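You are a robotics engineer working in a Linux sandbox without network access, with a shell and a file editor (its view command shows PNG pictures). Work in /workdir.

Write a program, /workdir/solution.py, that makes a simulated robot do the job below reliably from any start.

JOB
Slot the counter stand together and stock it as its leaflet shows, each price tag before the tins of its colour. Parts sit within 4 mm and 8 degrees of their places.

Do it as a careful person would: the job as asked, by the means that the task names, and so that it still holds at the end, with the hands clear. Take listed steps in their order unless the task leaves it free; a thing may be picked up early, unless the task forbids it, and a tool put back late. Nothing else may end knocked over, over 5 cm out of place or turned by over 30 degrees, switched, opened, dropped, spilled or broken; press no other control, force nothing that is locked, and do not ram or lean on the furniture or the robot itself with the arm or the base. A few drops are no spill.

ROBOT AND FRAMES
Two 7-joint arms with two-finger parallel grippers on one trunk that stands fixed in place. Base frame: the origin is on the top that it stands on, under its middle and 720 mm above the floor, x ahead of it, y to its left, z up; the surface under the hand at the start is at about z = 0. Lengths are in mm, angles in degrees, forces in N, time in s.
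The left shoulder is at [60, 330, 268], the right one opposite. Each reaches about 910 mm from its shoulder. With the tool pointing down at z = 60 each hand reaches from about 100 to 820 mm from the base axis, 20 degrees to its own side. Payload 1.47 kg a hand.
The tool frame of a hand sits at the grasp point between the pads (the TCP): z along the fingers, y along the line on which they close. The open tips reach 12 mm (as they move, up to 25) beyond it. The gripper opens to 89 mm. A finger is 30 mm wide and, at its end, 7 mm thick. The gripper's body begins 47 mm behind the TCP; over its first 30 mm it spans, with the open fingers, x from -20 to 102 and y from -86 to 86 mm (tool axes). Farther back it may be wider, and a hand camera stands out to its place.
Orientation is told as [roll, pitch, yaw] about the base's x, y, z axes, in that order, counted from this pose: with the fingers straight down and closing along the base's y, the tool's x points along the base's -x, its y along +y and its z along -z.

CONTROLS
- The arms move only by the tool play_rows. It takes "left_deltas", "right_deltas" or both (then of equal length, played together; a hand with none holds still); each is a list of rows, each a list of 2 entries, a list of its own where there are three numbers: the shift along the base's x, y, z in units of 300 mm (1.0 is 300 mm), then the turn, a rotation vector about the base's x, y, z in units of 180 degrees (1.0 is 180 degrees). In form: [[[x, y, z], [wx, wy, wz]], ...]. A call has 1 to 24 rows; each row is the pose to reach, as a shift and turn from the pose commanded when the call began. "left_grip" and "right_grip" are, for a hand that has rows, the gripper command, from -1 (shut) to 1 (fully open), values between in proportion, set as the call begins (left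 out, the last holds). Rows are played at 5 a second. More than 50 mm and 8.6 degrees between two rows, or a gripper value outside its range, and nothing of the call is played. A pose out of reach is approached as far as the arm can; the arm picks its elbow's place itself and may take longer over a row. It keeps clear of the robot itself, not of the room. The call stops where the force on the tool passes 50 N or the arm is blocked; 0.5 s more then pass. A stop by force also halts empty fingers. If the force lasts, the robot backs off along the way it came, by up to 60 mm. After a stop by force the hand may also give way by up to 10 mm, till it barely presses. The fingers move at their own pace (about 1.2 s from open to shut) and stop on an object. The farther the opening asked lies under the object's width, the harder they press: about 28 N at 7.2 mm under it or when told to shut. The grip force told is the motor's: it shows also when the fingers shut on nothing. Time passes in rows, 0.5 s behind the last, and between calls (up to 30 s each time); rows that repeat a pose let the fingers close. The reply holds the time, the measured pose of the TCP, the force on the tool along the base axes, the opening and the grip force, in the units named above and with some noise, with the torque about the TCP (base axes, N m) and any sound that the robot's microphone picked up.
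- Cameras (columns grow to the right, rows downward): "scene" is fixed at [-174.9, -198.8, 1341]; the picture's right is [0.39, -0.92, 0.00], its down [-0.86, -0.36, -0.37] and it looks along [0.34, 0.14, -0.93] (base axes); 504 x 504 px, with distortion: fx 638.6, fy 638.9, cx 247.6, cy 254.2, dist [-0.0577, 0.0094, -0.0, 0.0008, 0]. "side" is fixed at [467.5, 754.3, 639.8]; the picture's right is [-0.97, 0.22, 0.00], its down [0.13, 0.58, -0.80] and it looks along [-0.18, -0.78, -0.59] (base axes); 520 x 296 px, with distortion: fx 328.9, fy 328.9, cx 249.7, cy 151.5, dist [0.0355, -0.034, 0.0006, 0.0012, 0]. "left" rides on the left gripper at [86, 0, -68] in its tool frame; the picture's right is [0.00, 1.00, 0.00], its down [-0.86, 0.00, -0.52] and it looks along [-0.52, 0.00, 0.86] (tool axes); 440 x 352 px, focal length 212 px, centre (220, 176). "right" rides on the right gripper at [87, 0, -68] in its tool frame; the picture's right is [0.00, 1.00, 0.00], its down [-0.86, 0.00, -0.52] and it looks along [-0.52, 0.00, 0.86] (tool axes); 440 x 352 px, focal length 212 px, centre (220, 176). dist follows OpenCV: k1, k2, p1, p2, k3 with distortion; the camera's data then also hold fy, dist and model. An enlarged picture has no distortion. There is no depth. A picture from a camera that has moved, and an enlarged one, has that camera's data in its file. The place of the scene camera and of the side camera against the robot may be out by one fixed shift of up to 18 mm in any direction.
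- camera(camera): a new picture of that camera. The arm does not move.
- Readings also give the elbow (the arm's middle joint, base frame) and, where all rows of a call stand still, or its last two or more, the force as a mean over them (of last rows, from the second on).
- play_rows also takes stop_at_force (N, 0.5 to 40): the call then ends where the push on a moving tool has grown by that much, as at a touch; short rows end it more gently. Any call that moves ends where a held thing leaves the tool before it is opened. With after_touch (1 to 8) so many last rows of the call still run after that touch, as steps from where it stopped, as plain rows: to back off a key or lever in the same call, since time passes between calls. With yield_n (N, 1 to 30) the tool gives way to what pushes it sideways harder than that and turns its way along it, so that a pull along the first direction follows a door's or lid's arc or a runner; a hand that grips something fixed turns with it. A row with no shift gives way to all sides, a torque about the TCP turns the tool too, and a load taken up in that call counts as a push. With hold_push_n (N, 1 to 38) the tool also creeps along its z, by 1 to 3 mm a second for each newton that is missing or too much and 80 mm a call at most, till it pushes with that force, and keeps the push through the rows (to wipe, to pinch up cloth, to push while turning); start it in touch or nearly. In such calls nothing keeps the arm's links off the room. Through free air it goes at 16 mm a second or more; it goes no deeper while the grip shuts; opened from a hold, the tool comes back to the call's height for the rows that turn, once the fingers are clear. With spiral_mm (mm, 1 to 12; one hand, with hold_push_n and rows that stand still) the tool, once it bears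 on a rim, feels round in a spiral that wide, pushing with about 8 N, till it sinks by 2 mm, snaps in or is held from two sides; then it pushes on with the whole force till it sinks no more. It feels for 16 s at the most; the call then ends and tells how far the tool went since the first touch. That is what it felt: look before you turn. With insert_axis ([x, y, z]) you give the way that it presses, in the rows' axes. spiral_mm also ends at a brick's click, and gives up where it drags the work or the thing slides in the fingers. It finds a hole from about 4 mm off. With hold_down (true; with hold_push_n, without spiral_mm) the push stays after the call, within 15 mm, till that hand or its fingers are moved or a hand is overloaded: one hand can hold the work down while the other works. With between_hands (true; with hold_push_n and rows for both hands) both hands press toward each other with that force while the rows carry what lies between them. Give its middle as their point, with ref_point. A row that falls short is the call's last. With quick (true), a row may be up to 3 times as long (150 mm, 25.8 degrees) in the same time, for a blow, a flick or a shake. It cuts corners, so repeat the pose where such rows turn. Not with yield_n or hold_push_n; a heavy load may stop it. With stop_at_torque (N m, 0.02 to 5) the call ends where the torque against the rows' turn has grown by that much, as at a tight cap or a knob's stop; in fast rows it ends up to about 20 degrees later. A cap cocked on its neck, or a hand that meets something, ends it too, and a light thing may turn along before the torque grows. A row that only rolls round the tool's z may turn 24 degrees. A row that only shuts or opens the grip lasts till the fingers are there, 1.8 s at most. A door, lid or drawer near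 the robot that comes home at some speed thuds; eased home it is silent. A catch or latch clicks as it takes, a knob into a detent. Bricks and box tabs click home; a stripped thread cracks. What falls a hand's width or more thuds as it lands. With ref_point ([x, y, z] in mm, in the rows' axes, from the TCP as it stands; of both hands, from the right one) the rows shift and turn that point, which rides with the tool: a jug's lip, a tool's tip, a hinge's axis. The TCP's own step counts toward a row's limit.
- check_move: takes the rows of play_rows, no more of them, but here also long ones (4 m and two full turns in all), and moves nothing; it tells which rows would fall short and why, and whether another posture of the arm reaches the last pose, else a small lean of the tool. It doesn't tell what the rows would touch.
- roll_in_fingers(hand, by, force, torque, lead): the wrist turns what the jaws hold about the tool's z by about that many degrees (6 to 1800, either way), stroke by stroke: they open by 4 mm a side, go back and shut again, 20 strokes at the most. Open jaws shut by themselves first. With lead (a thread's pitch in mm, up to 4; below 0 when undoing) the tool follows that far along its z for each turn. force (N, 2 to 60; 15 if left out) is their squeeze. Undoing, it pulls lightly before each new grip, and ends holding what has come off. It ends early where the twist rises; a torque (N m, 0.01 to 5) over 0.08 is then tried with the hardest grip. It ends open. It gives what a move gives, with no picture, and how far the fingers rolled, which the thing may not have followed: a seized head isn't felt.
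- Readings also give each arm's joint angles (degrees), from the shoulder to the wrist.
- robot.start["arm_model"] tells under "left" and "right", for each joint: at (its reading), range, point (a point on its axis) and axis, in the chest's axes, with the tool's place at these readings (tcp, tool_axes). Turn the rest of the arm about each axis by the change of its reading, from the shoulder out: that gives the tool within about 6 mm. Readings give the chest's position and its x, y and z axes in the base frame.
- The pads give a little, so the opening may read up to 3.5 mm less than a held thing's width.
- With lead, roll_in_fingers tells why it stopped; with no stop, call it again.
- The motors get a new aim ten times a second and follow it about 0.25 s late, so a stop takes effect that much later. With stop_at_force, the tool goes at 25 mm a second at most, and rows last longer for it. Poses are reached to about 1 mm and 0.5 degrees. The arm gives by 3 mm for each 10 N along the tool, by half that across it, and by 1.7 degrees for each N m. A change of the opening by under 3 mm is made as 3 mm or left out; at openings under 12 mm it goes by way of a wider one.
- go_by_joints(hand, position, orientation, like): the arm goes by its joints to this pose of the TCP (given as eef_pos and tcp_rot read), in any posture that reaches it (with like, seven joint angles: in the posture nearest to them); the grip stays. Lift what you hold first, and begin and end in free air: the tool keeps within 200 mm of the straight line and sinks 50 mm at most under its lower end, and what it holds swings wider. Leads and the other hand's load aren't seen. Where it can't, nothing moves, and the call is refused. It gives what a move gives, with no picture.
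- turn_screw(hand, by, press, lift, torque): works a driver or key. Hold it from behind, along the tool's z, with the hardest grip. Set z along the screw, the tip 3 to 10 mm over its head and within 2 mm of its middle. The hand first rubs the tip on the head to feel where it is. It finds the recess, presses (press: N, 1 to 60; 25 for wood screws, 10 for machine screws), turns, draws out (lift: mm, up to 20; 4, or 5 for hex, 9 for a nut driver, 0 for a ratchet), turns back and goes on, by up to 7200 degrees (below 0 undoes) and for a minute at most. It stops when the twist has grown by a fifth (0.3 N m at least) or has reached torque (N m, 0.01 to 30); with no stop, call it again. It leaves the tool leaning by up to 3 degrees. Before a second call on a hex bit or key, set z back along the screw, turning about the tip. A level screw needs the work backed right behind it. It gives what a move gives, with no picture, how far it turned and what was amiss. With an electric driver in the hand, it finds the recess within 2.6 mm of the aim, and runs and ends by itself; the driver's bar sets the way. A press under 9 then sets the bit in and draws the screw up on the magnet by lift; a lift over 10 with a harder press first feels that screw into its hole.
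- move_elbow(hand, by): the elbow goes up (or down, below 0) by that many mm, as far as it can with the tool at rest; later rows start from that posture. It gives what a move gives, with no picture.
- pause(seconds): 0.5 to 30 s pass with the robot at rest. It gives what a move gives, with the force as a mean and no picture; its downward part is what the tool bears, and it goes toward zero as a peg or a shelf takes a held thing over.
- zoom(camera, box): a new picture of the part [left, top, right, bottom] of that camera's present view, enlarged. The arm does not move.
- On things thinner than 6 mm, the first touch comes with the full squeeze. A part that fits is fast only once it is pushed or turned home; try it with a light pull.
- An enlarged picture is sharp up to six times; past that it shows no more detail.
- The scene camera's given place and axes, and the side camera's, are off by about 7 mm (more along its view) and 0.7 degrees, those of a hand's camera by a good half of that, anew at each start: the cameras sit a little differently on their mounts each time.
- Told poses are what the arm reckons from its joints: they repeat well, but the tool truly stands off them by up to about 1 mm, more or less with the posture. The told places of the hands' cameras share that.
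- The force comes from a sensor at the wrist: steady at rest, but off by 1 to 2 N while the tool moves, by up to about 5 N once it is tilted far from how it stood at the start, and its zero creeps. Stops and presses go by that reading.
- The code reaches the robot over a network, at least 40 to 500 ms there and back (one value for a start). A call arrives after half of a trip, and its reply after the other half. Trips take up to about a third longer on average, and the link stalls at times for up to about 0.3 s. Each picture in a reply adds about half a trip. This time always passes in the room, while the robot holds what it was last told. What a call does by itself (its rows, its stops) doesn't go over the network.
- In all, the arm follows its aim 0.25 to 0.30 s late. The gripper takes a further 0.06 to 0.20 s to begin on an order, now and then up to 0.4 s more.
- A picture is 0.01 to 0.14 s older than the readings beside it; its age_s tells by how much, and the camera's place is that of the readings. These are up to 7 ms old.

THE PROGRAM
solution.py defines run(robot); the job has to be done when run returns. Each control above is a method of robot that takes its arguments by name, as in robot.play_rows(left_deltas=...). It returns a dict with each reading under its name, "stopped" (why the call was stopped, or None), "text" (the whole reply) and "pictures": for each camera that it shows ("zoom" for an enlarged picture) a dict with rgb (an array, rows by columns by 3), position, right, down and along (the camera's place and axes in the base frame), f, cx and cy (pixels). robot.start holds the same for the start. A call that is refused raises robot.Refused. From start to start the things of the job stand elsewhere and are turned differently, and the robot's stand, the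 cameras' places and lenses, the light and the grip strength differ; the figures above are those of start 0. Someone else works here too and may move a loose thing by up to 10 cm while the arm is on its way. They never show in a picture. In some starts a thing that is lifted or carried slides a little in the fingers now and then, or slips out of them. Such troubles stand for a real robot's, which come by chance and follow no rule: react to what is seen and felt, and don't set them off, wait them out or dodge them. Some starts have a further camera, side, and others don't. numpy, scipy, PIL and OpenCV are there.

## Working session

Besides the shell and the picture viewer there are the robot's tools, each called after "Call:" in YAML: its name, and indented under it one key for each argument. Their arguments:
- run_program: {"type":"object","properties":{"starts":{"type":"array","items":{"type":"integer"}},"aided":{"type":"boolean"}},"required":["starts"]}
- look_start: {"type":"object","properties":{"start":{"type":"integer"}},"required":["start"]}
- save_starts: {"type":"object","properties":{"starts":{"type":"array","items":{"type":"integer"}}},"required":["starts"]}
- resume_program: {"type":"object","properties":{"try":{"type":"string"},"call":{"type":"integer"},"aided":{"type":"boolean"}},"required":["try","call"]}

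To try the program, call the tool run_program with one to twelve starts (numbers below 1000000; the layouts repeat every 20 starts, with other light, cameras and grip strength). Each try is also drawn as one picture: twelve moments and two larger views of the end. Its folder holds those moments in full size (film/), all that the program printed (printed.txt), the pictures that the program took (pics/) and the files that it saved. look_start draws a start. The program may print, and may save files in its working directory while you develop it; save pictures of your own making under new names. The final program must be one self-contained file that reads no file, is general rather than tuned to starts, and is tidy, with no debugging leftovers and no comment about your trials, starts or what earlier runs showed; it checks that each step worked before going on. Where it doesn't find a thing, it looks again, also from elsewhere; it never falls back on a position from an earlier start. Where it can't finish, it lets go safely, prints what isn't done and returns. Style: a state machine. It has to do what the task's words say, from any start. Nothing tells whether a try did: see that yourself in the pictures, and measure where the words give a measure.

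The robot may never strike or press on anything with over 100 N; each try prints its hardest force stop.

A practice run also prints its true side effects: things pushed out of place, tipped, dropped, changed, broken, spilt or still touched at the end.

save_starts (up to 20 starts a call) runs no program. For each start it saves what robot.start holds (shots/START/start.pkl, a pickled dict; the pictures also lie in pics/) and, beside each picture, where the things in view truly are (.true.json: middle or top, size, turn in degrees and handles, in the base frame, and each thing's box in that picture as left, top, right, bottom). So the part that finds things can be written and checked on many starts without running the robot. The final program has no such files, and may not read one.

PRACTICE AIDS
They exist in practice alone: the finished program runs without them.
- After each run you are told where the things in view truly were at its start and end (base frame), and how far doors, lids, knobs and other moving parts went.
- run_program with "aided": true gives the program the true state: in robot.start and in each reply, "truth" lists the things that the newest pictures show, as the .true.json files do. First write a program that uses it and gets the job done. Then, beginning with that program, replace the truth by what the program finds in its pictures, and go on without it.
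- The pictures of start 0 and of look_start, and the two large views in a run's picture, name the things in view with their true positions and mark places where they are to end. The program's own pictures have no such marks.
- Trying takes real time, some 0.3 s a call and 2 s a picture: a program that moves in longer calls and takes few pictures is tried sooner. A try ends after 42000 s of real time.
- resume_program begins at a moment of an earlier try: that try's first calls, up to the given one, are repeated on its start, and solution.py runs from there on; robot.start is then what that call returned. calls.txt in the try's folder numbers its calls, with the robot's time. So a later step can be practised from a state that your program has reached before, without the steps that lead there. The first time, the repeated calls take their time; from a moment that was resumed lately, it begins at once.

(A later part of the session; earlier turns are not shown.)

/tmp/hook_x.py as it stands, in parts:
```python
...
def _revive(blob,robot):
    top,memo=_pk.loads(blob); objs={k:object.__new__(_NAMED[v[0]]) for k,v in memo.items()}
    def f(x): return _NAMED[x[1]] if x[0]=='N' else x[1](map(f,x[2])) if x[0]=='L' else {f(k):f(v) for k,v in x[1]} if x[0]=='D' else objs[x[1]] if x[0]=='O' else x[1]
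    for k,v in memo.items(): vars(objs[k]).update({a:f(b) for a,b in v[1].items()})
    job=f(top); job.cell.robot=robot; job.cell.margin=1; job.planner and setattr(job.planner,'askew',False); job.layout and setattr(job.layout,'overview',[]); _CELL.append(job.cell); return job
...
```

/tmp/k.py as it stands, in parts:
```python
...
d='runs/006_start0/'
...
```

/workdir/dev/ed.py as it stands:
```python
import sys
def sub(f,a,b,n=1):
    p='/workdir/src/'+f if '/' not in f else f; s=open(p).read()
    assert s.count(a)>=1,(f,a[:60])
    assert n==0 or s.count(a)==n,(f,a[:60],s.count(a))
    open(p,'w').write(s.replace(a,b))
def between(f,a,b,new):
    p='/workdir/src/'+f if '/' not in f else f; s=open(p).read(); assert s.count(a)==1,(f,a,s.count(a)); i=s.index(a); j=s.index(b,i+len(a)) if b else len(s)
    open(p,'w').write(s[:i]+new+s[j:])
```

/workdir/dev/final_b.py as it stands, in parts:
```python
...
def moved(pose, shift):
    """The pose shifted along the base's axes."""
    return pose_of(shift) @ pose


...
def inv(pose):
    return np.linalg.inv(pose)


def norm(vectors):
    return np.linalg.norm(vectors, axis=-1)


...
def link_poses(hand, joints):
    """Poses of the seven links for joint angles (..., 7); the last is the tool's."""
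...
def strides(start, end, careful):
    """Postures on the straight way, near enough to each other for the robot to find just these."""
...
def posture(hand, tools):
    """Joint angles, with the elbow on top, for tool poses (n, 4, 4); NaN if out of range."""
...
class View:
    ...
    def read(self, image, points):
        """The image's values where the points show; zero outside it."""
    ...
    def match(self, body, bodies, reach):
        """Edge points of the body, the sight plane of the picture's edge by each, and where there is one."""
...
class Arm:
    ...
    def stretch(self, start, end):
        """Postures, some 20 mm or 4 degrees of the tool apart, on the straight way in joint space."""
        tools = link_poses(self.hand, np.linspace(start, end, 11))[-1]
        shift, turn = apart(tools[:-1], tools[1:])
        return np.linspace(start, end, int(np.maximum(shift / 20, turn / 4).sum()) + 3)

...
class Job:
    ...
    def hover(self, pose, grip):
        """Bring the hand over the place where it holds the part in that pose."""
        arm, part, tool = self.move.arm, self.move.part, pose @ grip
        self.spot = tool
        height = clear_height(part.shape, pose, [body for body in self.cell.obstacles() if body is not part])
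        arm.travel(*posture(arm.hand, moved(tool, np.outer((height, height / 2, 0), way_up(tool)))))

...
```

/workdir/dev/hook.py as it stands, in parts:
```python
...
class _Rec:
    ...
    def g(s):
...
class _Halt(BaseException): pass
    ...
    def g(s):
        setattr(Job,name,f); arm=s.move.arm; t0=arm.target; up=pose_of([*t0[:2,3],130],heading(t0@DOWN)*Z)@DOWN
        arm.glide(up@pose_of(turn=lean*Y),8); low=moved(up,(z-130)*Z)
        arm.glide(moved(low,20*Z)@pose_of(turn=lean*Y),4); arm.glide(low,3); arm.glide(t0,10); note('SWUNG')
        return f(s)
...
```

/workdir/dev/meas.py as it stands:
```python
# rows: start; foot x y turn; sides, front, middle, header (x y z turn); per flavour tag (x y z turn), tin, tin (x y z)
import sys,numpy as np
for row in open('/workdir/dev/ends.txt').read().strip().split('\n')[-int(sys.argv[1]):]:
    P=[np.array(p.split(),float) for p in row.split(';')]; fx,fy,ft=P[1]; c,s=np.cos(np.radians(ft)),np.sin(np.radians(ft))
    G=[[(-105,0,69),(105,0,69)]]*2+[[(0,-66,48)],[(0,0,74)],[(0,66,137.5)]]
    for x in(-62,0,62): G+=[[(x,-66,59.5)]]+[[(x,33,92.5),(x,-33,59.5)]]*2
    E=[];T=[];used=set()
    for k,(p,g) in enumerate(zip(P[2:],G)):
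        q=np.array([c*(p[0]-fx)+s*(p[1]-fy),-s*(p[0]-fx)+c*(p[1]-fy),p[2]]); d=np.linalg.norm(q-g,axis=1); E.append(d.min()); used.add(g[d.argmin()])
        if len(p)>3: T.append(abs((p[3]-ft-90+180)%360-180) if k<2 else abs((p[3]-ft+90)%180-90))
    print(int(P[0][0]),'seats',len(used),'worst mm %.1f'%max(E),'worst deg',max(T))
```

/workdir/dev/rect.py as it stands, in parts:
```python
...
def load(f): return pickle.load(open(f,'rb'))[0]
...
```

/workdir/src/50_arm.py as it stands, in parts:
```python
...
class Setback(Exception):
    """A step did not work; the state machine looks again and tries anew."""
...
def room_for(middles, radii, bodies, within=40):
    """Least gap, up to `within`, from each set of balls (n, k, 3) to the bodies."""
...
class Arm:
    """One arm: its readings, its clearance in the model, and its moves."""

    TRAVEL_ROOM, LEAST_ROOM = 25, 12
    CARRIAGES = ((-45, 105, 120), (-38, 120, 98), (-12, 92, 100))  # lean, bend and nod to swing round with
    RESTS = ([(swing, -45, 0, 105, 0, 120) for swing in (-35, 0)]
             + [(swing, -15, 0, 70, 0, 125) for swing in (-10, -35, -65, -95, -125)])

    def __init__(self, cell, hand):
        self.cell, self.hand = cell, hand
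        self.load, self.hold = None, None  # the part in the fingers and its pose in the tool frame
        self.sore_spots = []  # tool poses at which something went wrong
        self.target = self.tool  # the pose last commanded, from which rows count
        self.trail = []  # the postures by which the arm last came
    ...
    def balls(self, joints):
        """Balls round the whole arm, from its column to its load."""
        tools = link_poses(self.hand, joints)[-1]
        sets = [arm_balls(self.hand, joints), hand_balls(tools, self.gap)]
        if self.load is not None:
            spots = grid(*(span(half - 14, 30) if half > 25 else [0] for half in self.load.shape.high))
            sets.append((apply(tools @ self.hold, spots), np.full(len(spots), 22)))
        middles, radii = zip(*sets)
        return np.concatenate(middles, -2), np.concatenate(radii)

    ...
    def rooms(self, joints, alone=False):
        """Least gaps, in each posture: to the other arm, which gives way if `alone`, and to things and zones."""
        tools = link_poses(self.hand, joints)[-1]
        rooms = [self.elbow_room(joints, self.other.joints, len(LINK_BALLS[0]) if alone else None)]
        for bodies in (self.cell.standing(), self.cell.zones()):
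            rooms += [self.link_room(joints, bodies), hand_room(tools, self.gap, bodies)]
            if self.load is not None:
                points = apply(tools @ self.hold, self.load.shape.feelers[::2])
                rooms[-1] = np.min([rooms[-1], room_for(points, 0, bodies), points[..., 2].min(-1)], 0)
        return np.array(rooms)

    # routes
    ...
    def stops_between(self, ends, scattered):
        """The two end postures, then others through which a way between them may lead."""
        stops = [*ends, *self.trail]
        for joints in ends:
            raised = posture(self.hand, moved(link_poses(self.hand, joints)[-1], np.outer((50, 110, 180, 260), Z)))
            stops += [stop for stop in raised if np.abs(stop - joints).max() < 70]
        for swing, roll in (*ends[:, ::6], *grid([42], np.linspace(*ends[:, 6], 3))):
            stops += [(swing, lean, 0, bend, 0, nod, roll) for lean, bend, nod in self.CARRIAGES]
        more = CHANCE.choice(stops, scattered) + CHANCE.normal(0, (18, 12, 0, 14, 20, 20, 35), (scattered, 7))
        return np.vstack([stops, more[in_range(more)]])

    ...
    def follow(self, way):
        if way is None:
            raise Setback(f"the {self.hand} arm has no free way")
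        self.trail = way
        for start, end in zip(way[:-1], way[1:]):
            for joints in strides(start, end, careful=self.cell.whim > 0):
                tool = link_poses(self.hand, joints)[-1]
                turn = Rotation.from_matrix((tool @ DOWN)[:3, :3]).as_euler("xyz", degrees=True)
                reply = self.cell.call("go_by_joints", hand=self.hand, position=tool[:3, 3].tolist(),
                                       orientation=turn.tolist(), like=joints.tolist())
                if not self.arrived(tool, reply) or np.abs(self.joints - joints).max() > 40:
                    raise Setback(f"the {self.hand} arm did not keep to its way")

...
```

Call:
run_program:
  starts: [403,409,411]

```text
start 403: the program ran to its end; ended at 1814 s after 959 calls; force stops 0; side effects: none; picture: runs/068_start403/film.png
truly, at the start (base frame, mm): stand foot middle [295.0, -32.0, 27.0], turned 13.0 degrees; sloping side board middle [315.0, 240.0, 65.0], turned -90.0 degrees; sloping side board middle [359.0, 240.0, 65.0], turned -90.0 degrees; low front board middle [227.0, 240.0, 28.0], turned -90.0 degrees; middle board middle [271.0, 240.0, 32.0], turned -90.0 degrees; header board middle [403.0, 240.0, 86.0], turned -90.0 degrees; strawberry price tag middle [220.0, -406.0, 26.0], turned -90.0 degrees; strawberry wafer tin middle [287.0, -330.0, 52.0], turned -90.0 degrees; strawberry wafer tin middle [362.0, -406.0, 52.0], turned -90.0 degrees; pandan price tag middle [220.0, -254.0, 26.0], turned -90.0 degrees; pandan wafer tin middle [287.0, -406.0, 52.0], turned -90.0 degrees; pandan wafer tin middle [362.0, -254.0, 52.0], turned -90.0 degrees; vanilla price tag middle [295.0, -188.0, 5.0], turned -178.0 degrees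; vanilla wafer tin middle [287.0, -254.0, 52.0], turned -90.0 degrees; vanilla wafer tin middle [362.0, -330.0, 52.0], turned -90.0 degrees; counter stand leaflet middle [583.0, 174.0, 133.0], turned -89.0 degrees
truly, at the end (base frame, mm): stand foot middle [295.0, -32.0, 27.0], turned 13.0 degrees; sloping side board middle [194.0, -55.0, 69.0], turned 103.0 degrees; sloping side board middle [399.0, -8.0, 69.0], turned 103.0 degrees; low front board middle [311.0, -96.0, 48.0], turned 13.0 degrees; middle board middle [296.0, -32.0, 74.0], turned 13.0 degrees; header board middle [282.0, 33.0, 138.0], turned 13.0 degrees; strawberry price tag middle [252.0, -109.0, 60.0], turned 13.0 degrees; strawberry wafer tin middle [227.0, -13.0, 93.0], turned 15.0 degrees; strawberry wafer tin middle [243.0, -78.0, 60.0], turned -5.0 degrees; pandan price tag middle [311.0, -96.0, 60.0], turned -167.0 degrees; pandan wafer tin middle [304.0, -64.0, 60.0], turned -5.0 degrees; pandan wafer tin middle [288.0, 1.0, 93.0], turned 13.0 degrees; vanilla price tag middle [372.0, -82.0, 60.0], turned -167.0 degrees; vanilla wafer tin middle [349.0, 14.0, 93.0], turned 13.0 degrees; vanilla wafer tin middle [364.0, -50.0, 60.0], turned 14.0 degrees; strawberry wafer multipack middle [501.0, -456.0, 257.0], turned 87.0 degrees
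truly, parts that move: cardboard liner flap turns from 0 (shut) to 93 (open) degrees: 93 at the start, 93 to 93 on the way, 93 at the end
Setback: the fingers missed the vanilla tag.
Setback: no place to look from.
The stand is built and stocked.

start 409: the program ran to its end; ended at 1479 s after 767 calls; force stops 0; side effects: none; picture: runs/068_start409/film.png
truly, at the start (base frame, mm): stand foot middle [255.0, 4.0, 27.0], turned 78.0 degrees; sloping side board middle [319.0, 323.0, 65.0], turned -90.0 degrees; sloping side board middle [363.0, 323.0, 65.0], turned -90.0 degrees; low front board middle [231.0, 322.0, 28.0], turned -90.0 degrees; middle board middle [275.0, 322.0, 32.0], turned -90.0 degrees; header board middle [407.0, 323.0, 86.0], turned -90.0 degrees; strawberry price tag middle [220.0, -356.0, 26.0], turned -90.0 degrees; strawberry wafer tin middle [287.0, -280.0, 52.0], turned -90.0 degrees; strawberry wafer tin middle [362.0, -356.0, 52.0], turned -90.0 degrees; pandan price tag middle [220.0, -204.0, 26.0], turned -90.0 degrees; pandan wafer tin middle [287.0, -356.0, 52.0], turned -90.0 degrees; pandan wafer tin middle [362.0, -204.0, 52.0], turned -90.0 degrees; vanilla price tag middle [220.0, -280.0, 26.0], turned -90.0 degrees; vanilla wafer tin middle [287.0, -204.0, 52.0], turned -90.0 degrees; vanilla wafer tin middle [362.0, -280.0, 52.0], turned -90.0 degrees; counter stand leaflet middle [580.0, 221.0, 133.0], turned -85.0 degrees
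truly, at the end (base frame, mm): stand foot middle [257.0, 3.0, 27.0], turned 77.0 degrees; sloping side board middle [234.0, -98.0, 69.0], turned 167.0 degrees; sloping side board middle [281.0, 107.0, 69.0], turned 167.0 degrees; low front board middle [322.0, -11.0, 48.0], turned 77.0 degrees; middle board middle [257.0, 4.0, 74.0], turned 77.0 degrees; header board middle [193.0, 19.0, 138.0], turned 77.0 degrees; strawberry price tag middle [308.0, -72.0, 60.0], turned 77.0 degrees; strawberry wafer tin middle [210.0, -48.0, 93.0], turned 95.0 degrees; strawberry wafer tin middle [276.0, -64.0, 60.0], turned 113.0 degrees; pandan price tag middle [322.0, -12.0, 60.0], turned 77.0 degrees; pandan wafer tin middle [290.0, -4.0, 60.0], turned 95.0 degrees; pandan wafer tin middle [224.0, 11.0, 93.0], turned 77.0 degrees; vanilla price tag middle [336.0, 49.0, 60.0], turned -103.0 degrees; vanilla wafer tin middle [239.0, 72.0, 93.0], turned 77.0 degrees; vanilla wafer tin middle [304.0, 56.0, 60.0], turned 77.0 degrees; strawberry wafer multipack middle [501.0, -406.0, 257.0], turned 87.0 degrees
truly, parts that move: cardboard liner flap turns from 0 (shut) to 93 (open) degrees: 93 at the start, 93 to 93 on the way, 93 at the end
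The stand is built and stocked.

start 411: the program ran to its end; ended at 2023 s after 963 calls; force stops 0; side effects: none; picture: runs/068_start411/film.png
truly, at the start (base frame, mm): stand foot middle [322.0, 2.0, 27.0], turned 92.0 degrees; sloping side board middle [267.0, 329.0, 65.0], turned -93.0 degrees; sloping side board middle [310.0, 326.0, 65.0], turned -93.0 degrees; low front board middle [179.0, 334.0, 28.0], turned -93.0 degrees; middle board middle [223.0, 331.0, 32.0], turned -93.0 degrees; header board middle [354.0, 324.0, 86.0], turned -93.0 degrees; strawberry price tag middle [165.0, -358.0, 26.0], turned -89.0 degrees; strawberry wafer tin middle [230.0, -281.0, 52.0], turned -89.0 degrees; strawberry wafer tin middle [307.0, -355.0, 52.0], turned -89.0 degrees; pandan price tag middle [146.0, -138.0, 10.0], turned -128.0 degrees; pandan wafer tin middle [232.0, -357.0, 52.0], turned -89.0 degrees; pandan wafer tin middle [303.0, -203.0, 52.0], turned -89.0 degrees; vanilla price tag middle [163.0, -282.0, 26.0], turned -89.0 degrees; vanilla wafer tin middle [228.0, -205.0, 52.0], turned -89.0 degrees; vanilla wafer tin middle [305.0, -279.0, 52.0], turned -89.0 degrees; pandan wafer multipack middle [440.0, -618.0, 169.0], turned 86.0 degrees
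truly, at the end (base frame, mm): stand foot middle [322.0, 2.0, 27.0], turned 92.0 degrees; sloping side board middle [326.0, -102.0, 69.0], turned -178.0 degrees; sloping side board middle [318.0, 107.0, 69.0], turned -177.0 degrees; low front board middle [388.0, 5.0, 49.0], turned -88.0 degrees; middle board middle [322.0, 2.0, 74.0], turned 92.0 degrees; header board middle [256.0, 0.0, 138.0], turned 92.0 degrees; strawberry price tag middle [390.0, -57.0, 60.0], turned 92.0 degrees; strawberry wafer tin middle [357.0, -59.0, 60.0], turned 58.0 degrees; strawberry wafer tin middle [292.0, -62.0, 93.0], turned 93.0 degrees; pandan price tag middle [388.0, 5.0, 60.0], turned -87.0 degrees; pandan wafer tin middle [355.0, 3.0, 60.0], turned 40.0 degrees; pandan wafer tin middle [290.0, 1.0, 93.0], turned 93.0 degrees; vanilla price tag middle [385.0, 67.0, 60.0], turned -88.0 degrees; vanilla wafer tin middle [286.0, 63.0, 93.0], turned 94.0 degrees; vanilla wafer tin middle [352.0, 65.0, 60.0], turned 94.0 degrees; left full carton flap middle [184.0, -705.0, 402.0], turned to 243.0 degrees (shut 0.0, open 190.0)
truly, parts that move: left full carton flap turns from 0 (shut) to 190 (open) degrees: 243 at the start, 243 to 243 on the way, 243 at the end; cardboard liner flap turns from 0 (shut) to 93 (open) degrees: 93 at the start, 93 to 93 on the way, 93 at the end
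Setback: a pose is out of the left arm's reach.
Setback: a pose is out of the left arm's reach.
The stand is built and stocked.
```

```bash
cd /workdir && cat >> dev/ends.txt <<'E'
403;295 -32 13;194 -55 69 103;399 -8 69 103;311 -96 48 13;296 -32 74 13;282 33 138 13;252 -109 60 13;227 -13 93;243 -78 60;311 -96 60 -167;304 -64 60;288 1 93;372 -82 60 -167;349 14 93;364 -50 60
409;257 3 77;234 -98 69 167;281 107 69 167;322 -11 48 77;257 4 74 77;193 19 138 77;308 -72 60 77;210 -48 93;276 -64 60;322 -12 60 77;290 -4 60;224 11 93;336 49 60 -103;239 72 93;304 56 60
411;322 2 92;326 -102 69 -178;318 107 69 -177;388 5 49 -88;322 2 74 92;256 0 138 92;390 -57 60 92;357 -59 60;292 -62 93;388 5 60 -87;355 3 60;290 1 93;385 67 60 -88;286 63 93;352 65 60
E
python3 dev/meas.py 3; df -h /workdir | tail -1
```

```text
403 seats 14 worst mm 2.9 worst deg 0.0
409 seats 14 worst mm 2.2 worst deg 0.0
411 seats 14 worst mm 1.3 worst deg 1.0
/dev/vda        252G  7.7G   74G  10% /
```

Call:
run_program:
  starts: [404,405,407]

```text
start 404: the program ran to its end; ended at 8802 s after 2929 calls; force stops 0; side effects: stand pandan on the floor; picture: runs/069_start404/film.png
truly, at the start (base frame, mm): stand foot middle [244.0, 16.0, 27.0], turned 15.0 degrees; sloping side board middle [315.0, 290.0, 65.0], turned -90.0 degrees; sloping side board middle [359.0, 290.0, 65.0], turned -90.0 degrees; low front board middle [227.0, 290.0, 28.0], turned -90.0 degrees; middle board middle [271.0, 290.0, 32.0], turned -90.0 degrees; header board middle [403.0, 290.0, 86.0], turned -90.0 degrees; strawberry price tag middle [220.0, -356.0, 26.0], turned -90.0 degrees; strawberry wafer tin middle [287.0, -280.0, 52.0], turned -90.0 degrees; strawberry wafer tin middle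 [362.0, -356.0, 52.0], turned -90.0 degrees; pandan price tag middle [297.0, -137.0, 5.0], turned -154.0 degrees; pandan wafer tin middle [275.0, -370.0, 52.0], turned -101.0 degrees; pandan wafer tin middle [362.0, -204.0, 52.0], turned -90.0 degrees; vanilla price tag middle [220.0, -280.0, 26.0], turned -90.0 degrees; vanilla wafer tin middle [287.0, -204.0, 52.0], turned -90.0 degrees; vanilla wafer tin middle [362.0, -280.0, 52.0], turned -90.0 degrees; strawberry wafer multipack middle [501.0, -406.0, 257.0], turned 87.0 degrees
truly, at the end (base frame, mm): stand foot middle [244.0, 15.0, 27.0], turned 15.0 degrees; sloping side board middle [143.0, -11.0, 69.0], turned 105.0 degrees; sloping side board middle [346.0, 42.0, 69.0], turned 105.0 degrees; low front board middle [261.0, -48.0, 48.0], turned 15.0 degrees; middle board middle [244.0, 16.0, 74.0], turned 15.0 degrees; header board middle [228.0, 80.0, 138.0], turned 15.0 degrees; strawberry price tag middle [200.0, -64.0, 60.0], turned 14.0 degrees; strawberry wafer tin middle [176.0, 32.0, 93.0], turned 21.0 degrees; strawberry wafer tin middle [193.0, -32.0, 60.0], turned 58.0 degrees; pandan price tag middle [261.0, -48.0, 60.0], turned -166.0 degrees; pandan wafer tin middle [-399.0, -192.0, -698.0], turned -115.0 degrees; pandan wafer tin middle [236.0, 47.0, 93.0], turned 15.0 degrees; vanilla price tag middle [320.0, -33.0, 60.0], turned 14.0 degrees; vanilla wafer tin middle [296.0, 64.0, 93.0], turned 18.0 degrees; vanilla wafer tin middle [362.0, -280.0, 52.0], turned -90.0 degrees; left full carton flap middle [234.0, -705.0, 402.0], turned to 243.0 degrees (shut 0.0, open 190.0)
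truly, parts that move: left full carton flap turns from 0 (shut) to 190 (open) degrees: 243 at the start, 243 to 243 on the way, 243 at the end; cardboard liner flap turns from 0 (shut) to 93 (open) degrees: 93 at the start, 93 to 93 on the way, 93 at the end
Setback: the right arm did not keep to its way.
Setback: the pandan tin slipped out of the fingers.
Setback: the pandan tin is not to be seen.
Setback: the pandan tin is not to be seen.
Setback: the pandan tin is not to be seen.
Setback: the pandan tin is not to be seen.
Setback: the pandan tin is not to be seen.
Setback: the pandan tin is not to be seen.
Setback: the pandan tin is not to be seen.
Setback: the pandan tin is not to be seen.
Setback: the pandan tin is not to be seen.
Setback: the pandan tin is not to be seen.
Setback: the pandan tin is not to be seen.
Not done: pandan tin, vanilla tin

start 405: the program ran to its end; ended at 1607 s after 854 calls; force stops 0; side effects: none; picture: runs/069_start405/film.png
truly, at the start (base frame, mm): stand foot middle [271.0, -100.0, 27.0], turned 150.0 degrees; sloping side board middle [315.0, 201.0, 65.0], turned -86.0 degrees; sloping side board middle [359.0, 204.0, 65.0], turned -86.0 degrees; low front board middle [228.0, 196.0, 28.0], turned -86.0 degrees; middle board middle [272.0, 199.0, 32.0], turned -86.0 degrees; header board middle [403.0, 207.0, 86.0], turned -86.0 degrees; strawberry price tag middle [207.0, -452.0, 26.0], turned -92.0 degrees; strawberry wafer tin middle [277.0, -379.0, 52.0], turned -92.0 degrees; strawberry wafer tin middle [349.0, -458.0, 52.0], turned -92.0 degrees; pandan price tag middle [213.0, -300.0, 26.0], turned -92.0 degrees; pandan wafer tin middle [274.0, -455.0, 52.0], turned -92.0 degrees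; pandan wafer tin middle [355.0, -306.0, 52.0], turned -92.0 degrees; vanilla price tag middle [233.0, -392.0, 18.0], turned 100.0 degrees; vanilla wafer tin middle [291.0, -285.0, 52.0], turned 93.0 degrees; vanilla wafer tin middle [352.0, -382.0, 52.0], turned -92.0 degrees; strawberry wafer multipack middle [501.0, -506.0, 257.0], turned 87.0 degrees
truly, at the end (base frame, mm): stand foot middle [271.0, -100.0, 27.0], turned 150.0 degrees; sloping side board middle [361.0, -152.0, 69.0], turned -120.0 degrees; sloping side board middle [179.0, -48.0, 69.0], turned -120.0 degrees; low front board middle [304.0, -43.0, 48.0], turned 150.0 degrees; middle board middle [270.0, -100.0, 74.0], turned 150.0 degrees; header board middle [237.0, -157.0, 138.0], turned 150.0 degrees; strawberry price tag middle [357.0, -73.0, 60.0], turned 150.0 degrees; strawberry wafer tin middle [308.0, -160.0, 93.0], turned 148.0 degrees; strawberry wafer tin middle [342.0, -102.0, 60.0], turned 148.0 degrees; pandan price tag middle [305.0, -43.0, 60.0], turned 150.0 degrees; pandan wafer tin middle [288.0, -72.0, 60.0], turned 148.0 degrees; pandan wafer tin middle [255.0, -129.0, 93.0], turned 145.0 degrees; vanilla price tag middle [251.0, -13.0, 60.0], turned 150.0 degrees; vanilla wafer tin middle [201.0, -98.0, 93.0], turned -26.0 degrees; vanilla wafer tin middle [234.0, -41.0, 60.0], turned 126.0 degrees; left full carton flap middle [234.0, -805.0, 402.0], turned to 243.0 degrees (shut 0.0, open 190.0)
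truly, parts that move: left full carton flap turns from 0 (shut) to 190 (open) degrees: 243 at the start, 243 to 243 on the way, 243 at the end; cardboard liner flap turns from 0 (shut) to 93 (open) degrees: 93 at the start, 93 to 93 on the way, 93 at the end
The stand is built and stocked.

start 407: the program ran to its end; ended at 2165 s after 1116 calls; force stops 0; side effects: none; picture: runs/069_start407/film.png
truly, at the start (base frame, mm): stand foot middle [350.0, -34.0, 27.0], turned -91.0 degrees; sloping side board middle [315.0, 240.0, 65.0], turned -90.0 degrees; sloping side board middle [359.0, 240.0, 65.0], turned -90.0 degrees; low front board middle [227.0, 240.0, 28.0], turned -90.0 degrees; middle board middle [271.0, 240.0, 32.0], turned -90.0 degrees; header board middle [403.0, 240.0, 86.0], turned -90.0 degrees; strawberry price tag middle [202.0, -382.0, 26.0], turned -94.0 degrees; strawberry wafer tin middle [274.0, -311.0, 52.0], turned -94.0 degrees; strawberry wafer tin middle [343.0, -392.0, 52.0], turned -94.0 degrees; pandan price tag middle [212.0, -230.0, 26.0], turned -94.0 degrees; pandan wafer tin middle [269.0, -386.0, 52.0], turned -94.0 degrees; pandan wafer tin middle [354.0, -240.0, 52.0], turned -94.0 degrees; vanilla price tag middle [227.0, -358.0, 18.0], turned 88.0 degrees; vanilla wafer tin middle [279.0, -235.0, 52.0], turned -94.0 degrees; vanilla wafer tin middle [349.0, -316.0, 52.0], turned -94.0 degrees; strawberry wafer multipack middle [501.0, -456.0, 257.0], turned 87.0 degrees
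truly, at the end (base frame, mm): stand foot middle [350.0, -34.0, 27.0], turned -91.0 degrees; sloping side board middle [351.0, 70.0, 69.0], turned -1.0 degrees; sloping side board middle [349.0, -140.0, 69.0], turned -1.0 degrees; low front board middle [284.0, -33.0, 48.0], turned -91.0 degrees; middle board middle [350.0, -35.0, 74.0], turned -91.0 degrees; header board middle [416.0, -36.0, 138.0], turned -91.0 degrees; strawberry price tag middle [285.0, 29.0, 60.0], turned 90.0 degrees; strawberry wafer tin middle [318.0, 28.0, 60.0], turned -95.0 degrees; strawberry wafer tin middle [384.0, 27.0, 93.0], turned -149.0 degrees; pandan price tag middle [284.0, -32.0, 60.0], turned -91.0 degrees; pandan wafer tin middle [318.0, -34.0, 60.0], turned -96.0 degrees; pandan wafer tin middle [383.0, -34.0, 93.0], turned -95.0 degrees; vanilla price tag middle [283.0, -95.0, 60.0], turned -91.0 degrees; vanilla wafer tin middle [382.0, -97.0, 93.0], turned -95.0 degrees; vanilla wafer tin middle [317.0, -96.0, 60.0], turned -95.0 degrees; left full carton flap middle [234.0, -755.0, 402.0], turned to 243.0 degrees (shut 0.0, open 190.0)
truly, parts that move: left full carton flap turns from 0 (shut) to 190 (open) degrees: 243 at the start, 243 to 243 on the way, 243 at the end; cardboard liner flap turns from 0 (shut) to 93 (open) degrees: 93 at the start, 93 to 93 on the way, 93 at the end
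Setback: the vanilla tag slipped out of the fingers.
Setback: the right arm has no free way.
Setback: the right arm has no free way.
The stand is built and stocked.
```

```bash
cd /workdir && cat >> dev/ends.txt <<'E'
405;271 -100 150;361 -152 69 -120;179 -48 69 -120;304 -43 48 150;270 -100 74 150;237 -157 138 150;357 -73 60 150;308 -160 93;342 -102 60;305 -43 60 150;288 -72 60;255 -129 93;251 -13 60 150;201 -98 93;234 -41 60
407;350 -34 -91;351 70 69 -1;349 -140 69 -1;284 -33 48 -91;350 -35 74 -91;416 -36 138 -91;285 29 60 90;318 28 60;384 27 93;284 -32 60 -91;318 -34 60;383 -34 93;283 -95 60 -91;382 -97 93;317 -96 60
E
python3 dev/meas.py 2; ls runs/069_start404/film; grep -n "def strides" -A22 src/30_kinematics.py; grep -l "tin slipped" runs/*/printed.txt | tr '\n' ' '
```

```text
405 seats 14 worst mm 1.4 worst deg 0.0
407 seats 14 worst mm 1.3 worst deg 1.0
00_0s.png
01_98s.png
02_343s.png
03_813s.png
04_1240s.png
05_1900s.png
06_3172s.png
07_3938s.png
08_4903s.png
09_6023s.png
10_7447s.png
11_8802s.png
60:def strides(start, end, careful):
61-    """Postures on the straight way, near enough to each other for the robot to find just these."""
62-    for longest in ([55, 50, 60, 60, 90, 90, 170], [14, 12, 12, 14, 14, 14, 50]):
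63-        postures = np.linspace(start, end, int(np.abs((end - start) / longest).max()) + 2)[1:]
64-        if not (careful or ((wrist_reach(postures) < 150) & (np.abs(postures[:, 4]) > 2)).any()):
65-            break
66-    return postures
67-
68-
69-def posture(hand, tools):
70-    """Joint angles, with the elbow on top, for tool poses (n, 4, 4); NaN if out of range."""
71-    along = tools[:, :3, 2]
72-    hub = tools[:, :3, 3] - WRIST[2] * along - shoulder(hand)
73-    upper, fore = norm(UPPER_ARM), norm(FOREARM)
74-    upper_crook, fore_crook = (np.arctan2(link[0], link[2]) for link in (UPPER_ARM, FOREARM))
75-    forward = unit(hub * [1, 1, 0])
76-    out = np.zeros_like(hub)
77-    for _ in range(25):
78-        out = unit(out + unit(forward - along * np.sum(forward * along, -1, keepdims=True)))
79-        wrist = hub + WRIST[0] * out
80-        reach = norm(wrist)
81-        swing = np.arctan2(wrist[:, 1], wrist[:, 0])
82-        rise = np.arccos(np.clip((upper**2 + reach**2 - fore**2) / (2 * upper * reach), -1, 1))
runs/023_start20/printed.txt runs/026_start20/printed.txt runs/027_start23/printed.txt runs/038_start82/printed.txt runs/038_start86/printed.txt runs/038_start87/printed.txt runs/059_start314/printed.txt runs/069_start404/printed.txt 
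```

View /workdir/runs/069_start404/film.png

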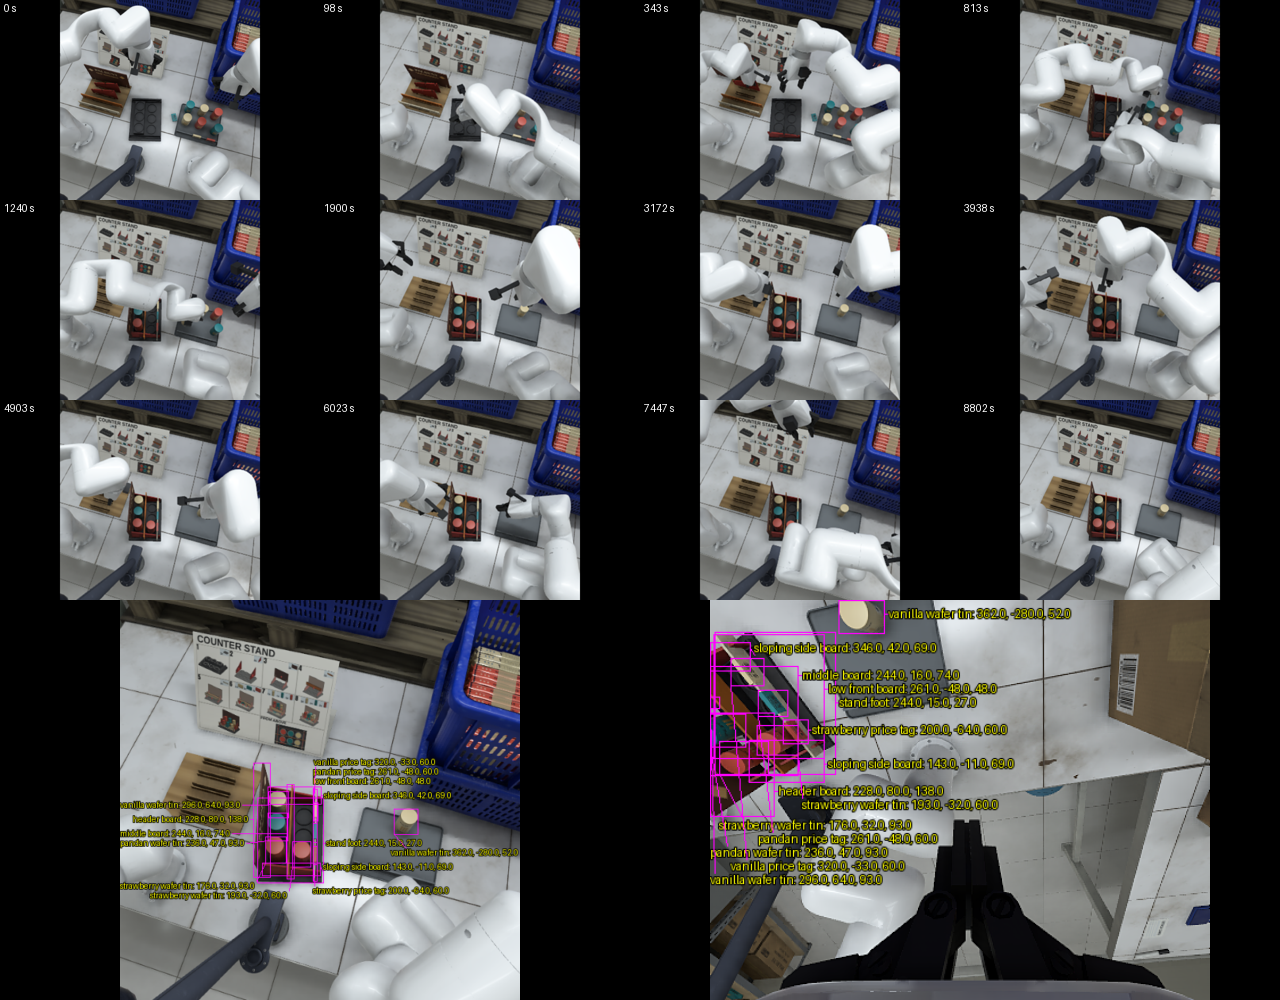

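```bash
cd /workdir && grep -c "is not to be seen" runs/*/printed.txt | grep -v ":0" | tr '\n' ' '; cat > /tmp/a.py <<'E'
import re,glob,numpy as np
rows={}
for f in sorted(glob.glob('/workdir/runs/05[3-7]*/log.txt')+glob.glob('/workdir/runs/061*/log.txt')):
    cur=None; last={}
    for l in open(f):
        if l.startswith('MOVE'): hand=l.split()[3][0]
        if l.startswith('=='):
            if cur and len(cur[1])>1:
                P=np.array(cur[1]); d=np.linalg.norm(np.diff(P[:,1:],axis=0),axis=1); dt=np.diff(P[:,0])
                rows.setdefault(cur[0],[]).append((len(d),P[0,3],P[:,3].max(),P[-1,3],d.sum(),np.linalg.norm(P[-1,1:]-P[0,1:]),(d/np.maximum(dt-1,.3))[1:].max(initial=0),P[:,1].min()))
            w=l.split(); cur=(w[-1],[last[hand]]) if w[2]=='carry' and hand in last else None
        m=re.match(r'# \d+ (go_b|play) (\w) t ([\d.]+) \[([^]]*)\]',l)
        if m:
            last[m[2]]=[float(m[3]),*map(float,m[4].split())]
            if cur and m[2]==hand: cur[1].append(last[m[2]])
print('\nlegs z0 zmax zend length direct speed xmin')
for k,v in rows.items(): print(k,len(v)); print(np.percentile(v,[10,50,75,90,100],axis=0).round().astype(int))
E
python3 /tmp/a.py; grep -B1 -h "held thing left" runs/*/log.txt | sed 's/\] *\[.*F/] F/; s/F .*\]//' | tr -s ' ' | cut -c1-70 | paste - - - | head -30
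```

```text
runs/010_start34/printed.txt:2 runs/069_start404/printed.txt:11 
legs z0 zmax zend length direct speed xmin
board 55
[[   2  111  185  145  270  180   60  186]
 [   3  140  320  170  507  328  253  257]
 [   3  182  409  266  615  374  345  288]
 [   4  204  454  287  868  440  419  358]
 [   5  578  578  288 1175  503  566  404]]
tag 39
[[   2   83  140   83  211  182   61  123]
 [   3   94  313  131  693  300  258  206]
 [   5  104  504  136  937  410  346  219]
 [   7  108  504  141 1013  510  417  292]
 [  17  409  510  409 1203  635  505  390]]
tin 72
[[   1  139  273  142  276  232    0  173]
 [   3  143  407  221  603  315  262  225]
 [   4  146  454  319  795  365  366  261]
 [   6  154  504  322  899  424  457  286]
 [  12  578  578  331 1063  590  549  334]]
# 178 go_b l t 298.20 [453.8 210.4 272.7] 	# 179 go_b l t 299.60 [399.6 29.1 327.4] F 6 stopped (left hand): the 	--
# 525 play r t 877.50 [ 308.4 -103.9 99.4] 	# 526 play r t 879.50 [ 308.8 -103.8 129. ] stopped in row 7 (right ha	--
# 424 play l t 825.60 [ 283.1 -340.5 105.9] 	# 425 play l t 828.10 [ 283.3 -340.4 135.6] stopped in row 7 (left han	--
# 717 play l t 1494.50 [ 141.6 -127.3 99.5] 	# 718 play l t 1496.90 [ 141.1 -127.5 129.9] stopped in row 7 (left ha	--
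== 182 carry t 1954.30 vanilla tin	# 938 go_b l t 1956.20 [ 342.5 -232.4 208.9] stopped (left hand): the 	--
# 137 go_b l t 267.40 [323.8 117.9 248.6] 	# 138 go_b l t 270.10 [256.1 4.4 179.4] F 26 stopped (left hand): the 	--
# 206 play l t 369.20 [401.3 444.2 180. ] 	# 207 play l t 370.60 [402. 444.5 204.5] stopped in row 2 (left hand):	--
# 182 go_b l t 393.10 [363.1 147.5 210.2] 	# 183 go_b l t 394.90 [203.9 -66.1 186.4] F 8 stopped (left hand): the	
```

```bash
cd /workdir && cp -r src dev/src_bak_b && cat > /tmp/e.py <<'E'
exec(open('/workdir/dev/ed.py').read())
A='50_arm.py'
sub(A,'''                rooms[-1] = np.min([rooms[-1], room_for(points, 0, bodies), points[..., 2].min(-1)], 0)
''','''                rooms[-1] = np.min([rooms[-1], room_for(points, 0, bodies), points[..., 2].min(-1)], 0)
                rooms.append(room_for(points - self.SAG * Z, 0, bodies))
''')
sub(A,'''    TRAVEL_ROOM, LEAST_ROOM = 25, 12
''','''    TRAVEL_ROOM, LEAST_ROOM = 25, 12
    SAG = 15  # more room under a load, which may slide down in the fingers
''')
sub(A,'''        stops = [*ends, *self.trail]
        for joints in ends:
            raised = posture(self.hand, moved(link_poses(self.hand, joints)[-1], np.outer((50, 110, 180, 260), Z)))
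''','''        stops, lifts = [*ends, *self.trail], (50, 110, 180, 260) + (25, 80, 145) * (self.load is not None)
        for joints in ends:
            raised = posture(self.hand, moved(link_poses(self.hand, joints)[-1], np.outer(lifts, Z)))
''')
sub(A,'''            if self.load is not None:
                costs += 0.3 * link_poses(self.hand, stops)[-1][:, 2, 3]
''','''            if self.load is not None:  # a load is kept low, so that it would not fall far
                places = link_poses(self.hand, stops)[-1][:, :3, 3]
                heights = np.maximum.outer(places[:, 2], places[:, 2])
                costs += (40 + norm((places[:, None] - places)[..., :2])) * (heights / 200) ** 2
''')
sub(A,'careful=self.cell.whim > 0)','careful=self.cell.whim > 0 or self.load is not None)')
E
cat > /tmp/r.py <<'E'
exec(open('/workdir/dev/rv.py').read()); _ECHO=False
rows={}
class Got(Exception): pass
def follow(a,way):
    if way is None: raise Setback('none')
    if a.load is not None: raise Got(way)
    a.cell.readings[a.hand+'_joint angles']=way[-1]
Arm.follow=follow
for d in sorted(glob.glob('/workdir/runs/05[3-7]*')+glob.glob('/workdir/runs/061*')):
    for s,j in enumerate(pickle.load(open(d+'/jobs.pkl','rb'))):
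        if j[0]!='carry': continue
        job=_revive(j[2],None); m=job.move; t=time.process_time()
        try: job.hover(m.goal,inv(m.arm.hold))
        except Got as g: way=g.args[0]
        except Setback as e: print(d[-12:],s,e); continue
        P=link_poses(m.arm.hand,np.vstack([np.linspace(a,b,20) for a,b in zip(way[:-1],way[1:])]))[-1][:,:3,3]; L=norm(np.diff(P,axis=0))
        rows.setdefault(m.part.name.split()[1],[]).append((len(way)-1,sum(len(strides(a,b,True)) for a,b in zip(way[:-1],way[1:])),P[:,2].max(),(L*P[1:,2]).sum()/max(L.sum(),1e-6),L.sum(),10*(time.process_time()-t)))
        if P[:,2].max()>420 and len(sys.argv)>1: print(d[-12:],s,m.part.name,m.arm.hand,link_poses(m.arm.hand,way)[-1][:,:3,3].astype(int).tolist())
print('legs strides zmax zmean length cpu*10')
for k,v in rows.items(): print(k,len(v),*np.percentile(v,[50,75,90,100],axis=0).round().astype(int))
E
python3 /tmp/r.py; python3 /tmp/e.py; python3 /tmp/r.py v
```

```text
057_start205 141 none
legs strides zmax zmean length cpu*10
board 56 [  2   7 319 263 522   3] [  2   8 409 295 637   6] [  3  10 454 323 827   8] [   4   13  577  429 1209   19]
tag 40 [  2  10 329 249 757   4] [  3  14 467 299 945  16] [   3   17  504  329 1029   24] [   4   19  518  368 1209   62]
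tin 73 [  2   9 409 309 613   5] [  3  12 454 333 833  12] [  3  14 504 354 943  33] [   4   18  578  445 1041  151]
055_start109 31 header board left [[405, 428, 203], [181, 220, 503], [190, 17, 287]]
055_start111 61 front board left [[182, 410, 104], [289, 645, 454], [215, 544, 408], [386, 78, 139]]
055_start111 70 strawberry tag right [[165, -374, 108], [144, -470, 503], [181, -220, 503], [257, -152, 408], [391, -40, 142]]
055_start126 143 vanilla tin left [[355, -263, 142], [222, -24, 454], [317, -50, 211]]
056_start201 67 none
056_start201 110 pandan tin left [[361, -203, 142], [148, 192, 503], [203, 106, 408], [247, -3, 318]]
056_start203 66 strawberry tag right [[219, -421, 93], [219, -421, 238], [188, -228, 503], [266, -105, 127]]
057_start204 82 pandan tag left [[453, -178, 85], [291, 15, 454], [268, -48, 132]]
057_start204 107 strawberry tin left [[490, -118, 149], [490, -118, 409], [176, 29, 355], [176, 29, 330]]
057_start204 152 vanilla tin left [[361, -278, 145], [219, -25, 454], [312, -3, 243]]
057_start205 74 none
057_start205 96 strawberry tin left [[276, -381, 140], [276, -381, 165], [164, 203, 503], [228, 125, 408], [490, -242, 138]]
057_start205 121 pandan tin left [[354, -305, 140], [356, -305, 142], [390, -14, 436], [254, -129, 318]]
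057_start205 139 none
057_start205 141 none
057_start207 63 strawberry tag right [[199, -395, 99], [199, -395, 209], [181, -220, 503], [257, -152, 408], [284, 46, 134]]
061_start312 42 header board left [[343, 379, 576], [322, 366, 408], [334, 32, 286]]
061_start312 45 header board left [[343, 379, 577], [320, 382, 408], [334, 32, 286]]
061_start312 63 front board right [[229, 289, 111], [273, 287, 111], [350, -68, 454], [332, -99, 144]]
061_start312 125 pandan tin right [[342, -379, 577], [257, -152, 408], [334, -1, 318]]
061_start312 137 vanilla tin right [[342, -378, 576], [260, -155, 408], [397, -2, 318]]
061_start312 155 pandan tin left [[254, -339, 140], [281, 8, 454], [333, -66, 208]]
legs strides zmax zmean length cpu*10
board 56 [  3   8 287 251 486   5] [  3   9 321 271 573   8] [  3  10 413 302 747  13] [   5   15  577  390 1232   42]
tag 38 [  3   9 253 180 601   7] [  3  14 407 272 829  22] [  4  17 422 293 958  39] [   6   21  504  365 1195   60]
tin 72 [  3   9 355 288 526   7] [  3  11 409 324 731  19] [  4  13 435 333 900  45] [   5   20  578  445 1471  138]
```

```bash
cd /workdir && grep -n "^HEAD\|^POLE\|^LOW_ZONE\|^TALL_ZONE" -A1 src/*.py | cut -c1-170; cat > /tmp/b.py <<'E'
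exec(open('/workdir/dev/rv.py').read()); _ECHO=False
for d,s in (('061_start312',155),('055_start126',143),('056_start203',66),('057_start204',82),('057_start207',63),('056_start201',67),('057_start205',74)):
    job=_revive(pickle.load(open(f'/workdir/runs/{d}/jobs.pkl','rb'))[s][2],None); m=job.move; a=m.arm; got=[]
    a.travel=lambda *g:got.extend(g); job.hover(m.goal,inv(a.hold)); ends=np.array([a.joints,got[0]]); T=link_poses(a.hand,ends)[-1]
    print(d,s,m.part.name,a.hand,ends.astype(int).tolist(),T[:,:3,3].astype(int).tolist(),a.rooms(ends,True).T.astype(int).tolist())
    for z in (200,260,330):
        J=posture(a.hand,moved(T,np.outer(np.maximum(z-T[:,2,3],0),Z)))
        if np.isnan(J).any(): print('  ',z,'nan'); continue
        S=a.stretch(*J); print('  ',z,a.rooms(S,True).min(1).astype(int),'other',int(a.rooms(S)[0].min()),'zmin',int(link_poses(a.hand,S)[-1][:,2,3].min()))
E
python3 /tmp/b.py
```

```text
src/20_models.py:132:POLE = Shape([box((-95, 72), (-26, 26), (0, 145)), Drum(48, 0, 60),
src/20_models.py-133-              slab([(-65, 145), (-5, 145), (-115, 700), (-175, 700)], (-22, 22))])
src/20_models.py:134:HEAD = Shape([box((-200, 90), (-90, 90), (700, 1000))])
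src/20_models.py-135-# Where low things and tall things may stand, as long as they haven't been seen.
src/20_models.py:136:LOW_ZONE = Shape([box((90, 900), (-900, 900), (0, 170))])
src/20_models.py:137:TALL_ZONE = Shape([box((390, 900), (-900, 900), (0, 280)), box((380, 900), (-900, -120), (0, 490)),
src/20_models.py-138-                   box((40, 900), (-900, -600), (0, 450))])
061_start312 155 pandan tin left [[73, 55, 1, 48, -1, 76, -69], [55, 3, 0, 116, 0, 60, -36]] [[254, -339, 140], [333, -66, 208]] [[51, 40, 37, 29, 40, 40, 40], [213, 40, 20, 16, 40, 40, 40]]
   200 nan
   260 nan
   330 nan
055_start126 143 vanilla tin left [[65, 39, 0, 75, -9, 61, -109], [58, 3, 0, 114, -6, 68, -42]] [[355, -263, 142], [317, -50, 211]] [[97, 24, 5, 29, 40, 40, 40], [181, 40, 20, 17, 40, 40, 40]]
   200 [107  24   4  17  40  40  40] other 68 zmin 199
   260 [121  24   3  29  40  40  40] other 39 zmin 259
   330 nan
056_start203 66 strawberry tag right [[-50, -25, 0, 165, 20, 65, 26], [38, -1, 0, 135, 12, 73, 18]] [[219, -421, 93], [266, -105, 127]] [[451, 40, 25, 16, 40, 40, 40], [333, 40, 29, 15, 40, 40, 40]]
   200 [334 -69 -23  40  40  40  40] other 65 zmin 199
   260 [343 -48 -23  40  40  40  40] other 78 zmin 259
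   330 [364 -24 -23  40  40  40  40] other 85 zmin 329
057_start204 82 pandan tag left [[53, 37, 0, 90, -10, 45, 50], [57, 2, 0, 130, 12, 51, -116]] [[453, -178, 85], [268, -48, 132]] [[254, 15, 3, 40, 40, 40, 40], [207, 40, 31, 16, 40, 40, 40]]
   200 [180  15  -3  40  40  40  40] other -35 zmin 199
   260 [192  15  -3  40  40  40  40] other -9 zmin 259
   330 [221  15  -4  40  40  40  40] other 29 zmin 329
057_start207 63 strawberry tag right [[-56, -24, -2, 166, 22, 73, 22], [67, 30, 0, 93, -14, 94, -18]] [[199, -395, 99], [284, 46, 134]] [[475, 40, 27, 15, 40, 40, 40], [144, 40, 32, 17, 40, 40, 40]]
   200 [ 169 -107  -62   36   38   40   40] other 37 zmin 199
   260 [185 -83 -63  40  28  40  40] other 28 zmin 259
   330 [193 -52 -65  40  34  40  40] other 39 zmin 329
056_start201 67 pandan tag right [[30, -6, 5, 149, -6, 43, 140], [-33, -22, 0, 165, -12, 34, 76]] [[345, -143, 88], [296, -503, 90]] [[385, 24, 14, 21, 40, 40, 40], [430, 40, 31, 40, 40, 40, 40]]
   200 [395 -22 -39  10  40  40  40] other 204 zmin 199
   260 [404 -22 -39  10  40  40  40] other 213 zmin 259
   330 [417 -22 -39  10  40  40  40] other 238 zmin 329
057_start205 74 strawberry tag right [[-56, -18, -3, 159, 16, 65, 22], [56, -6, 0, 145, -42, 47, -62]] [[206, -468, 93], [342, -65, 127]] [[454, 40, 25, 17, 40, 40, 40], [253, 40, 30, 17, 40, 40, 40]]
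   200 [259 -43 -42  28  40  40  40] other 58 zmin 184
   260 [268 -35 -43  29  40  40  40] other 74 zmin 241
   330 [290 -22 -44  40  40  40  40] other 104 zmin 308
```

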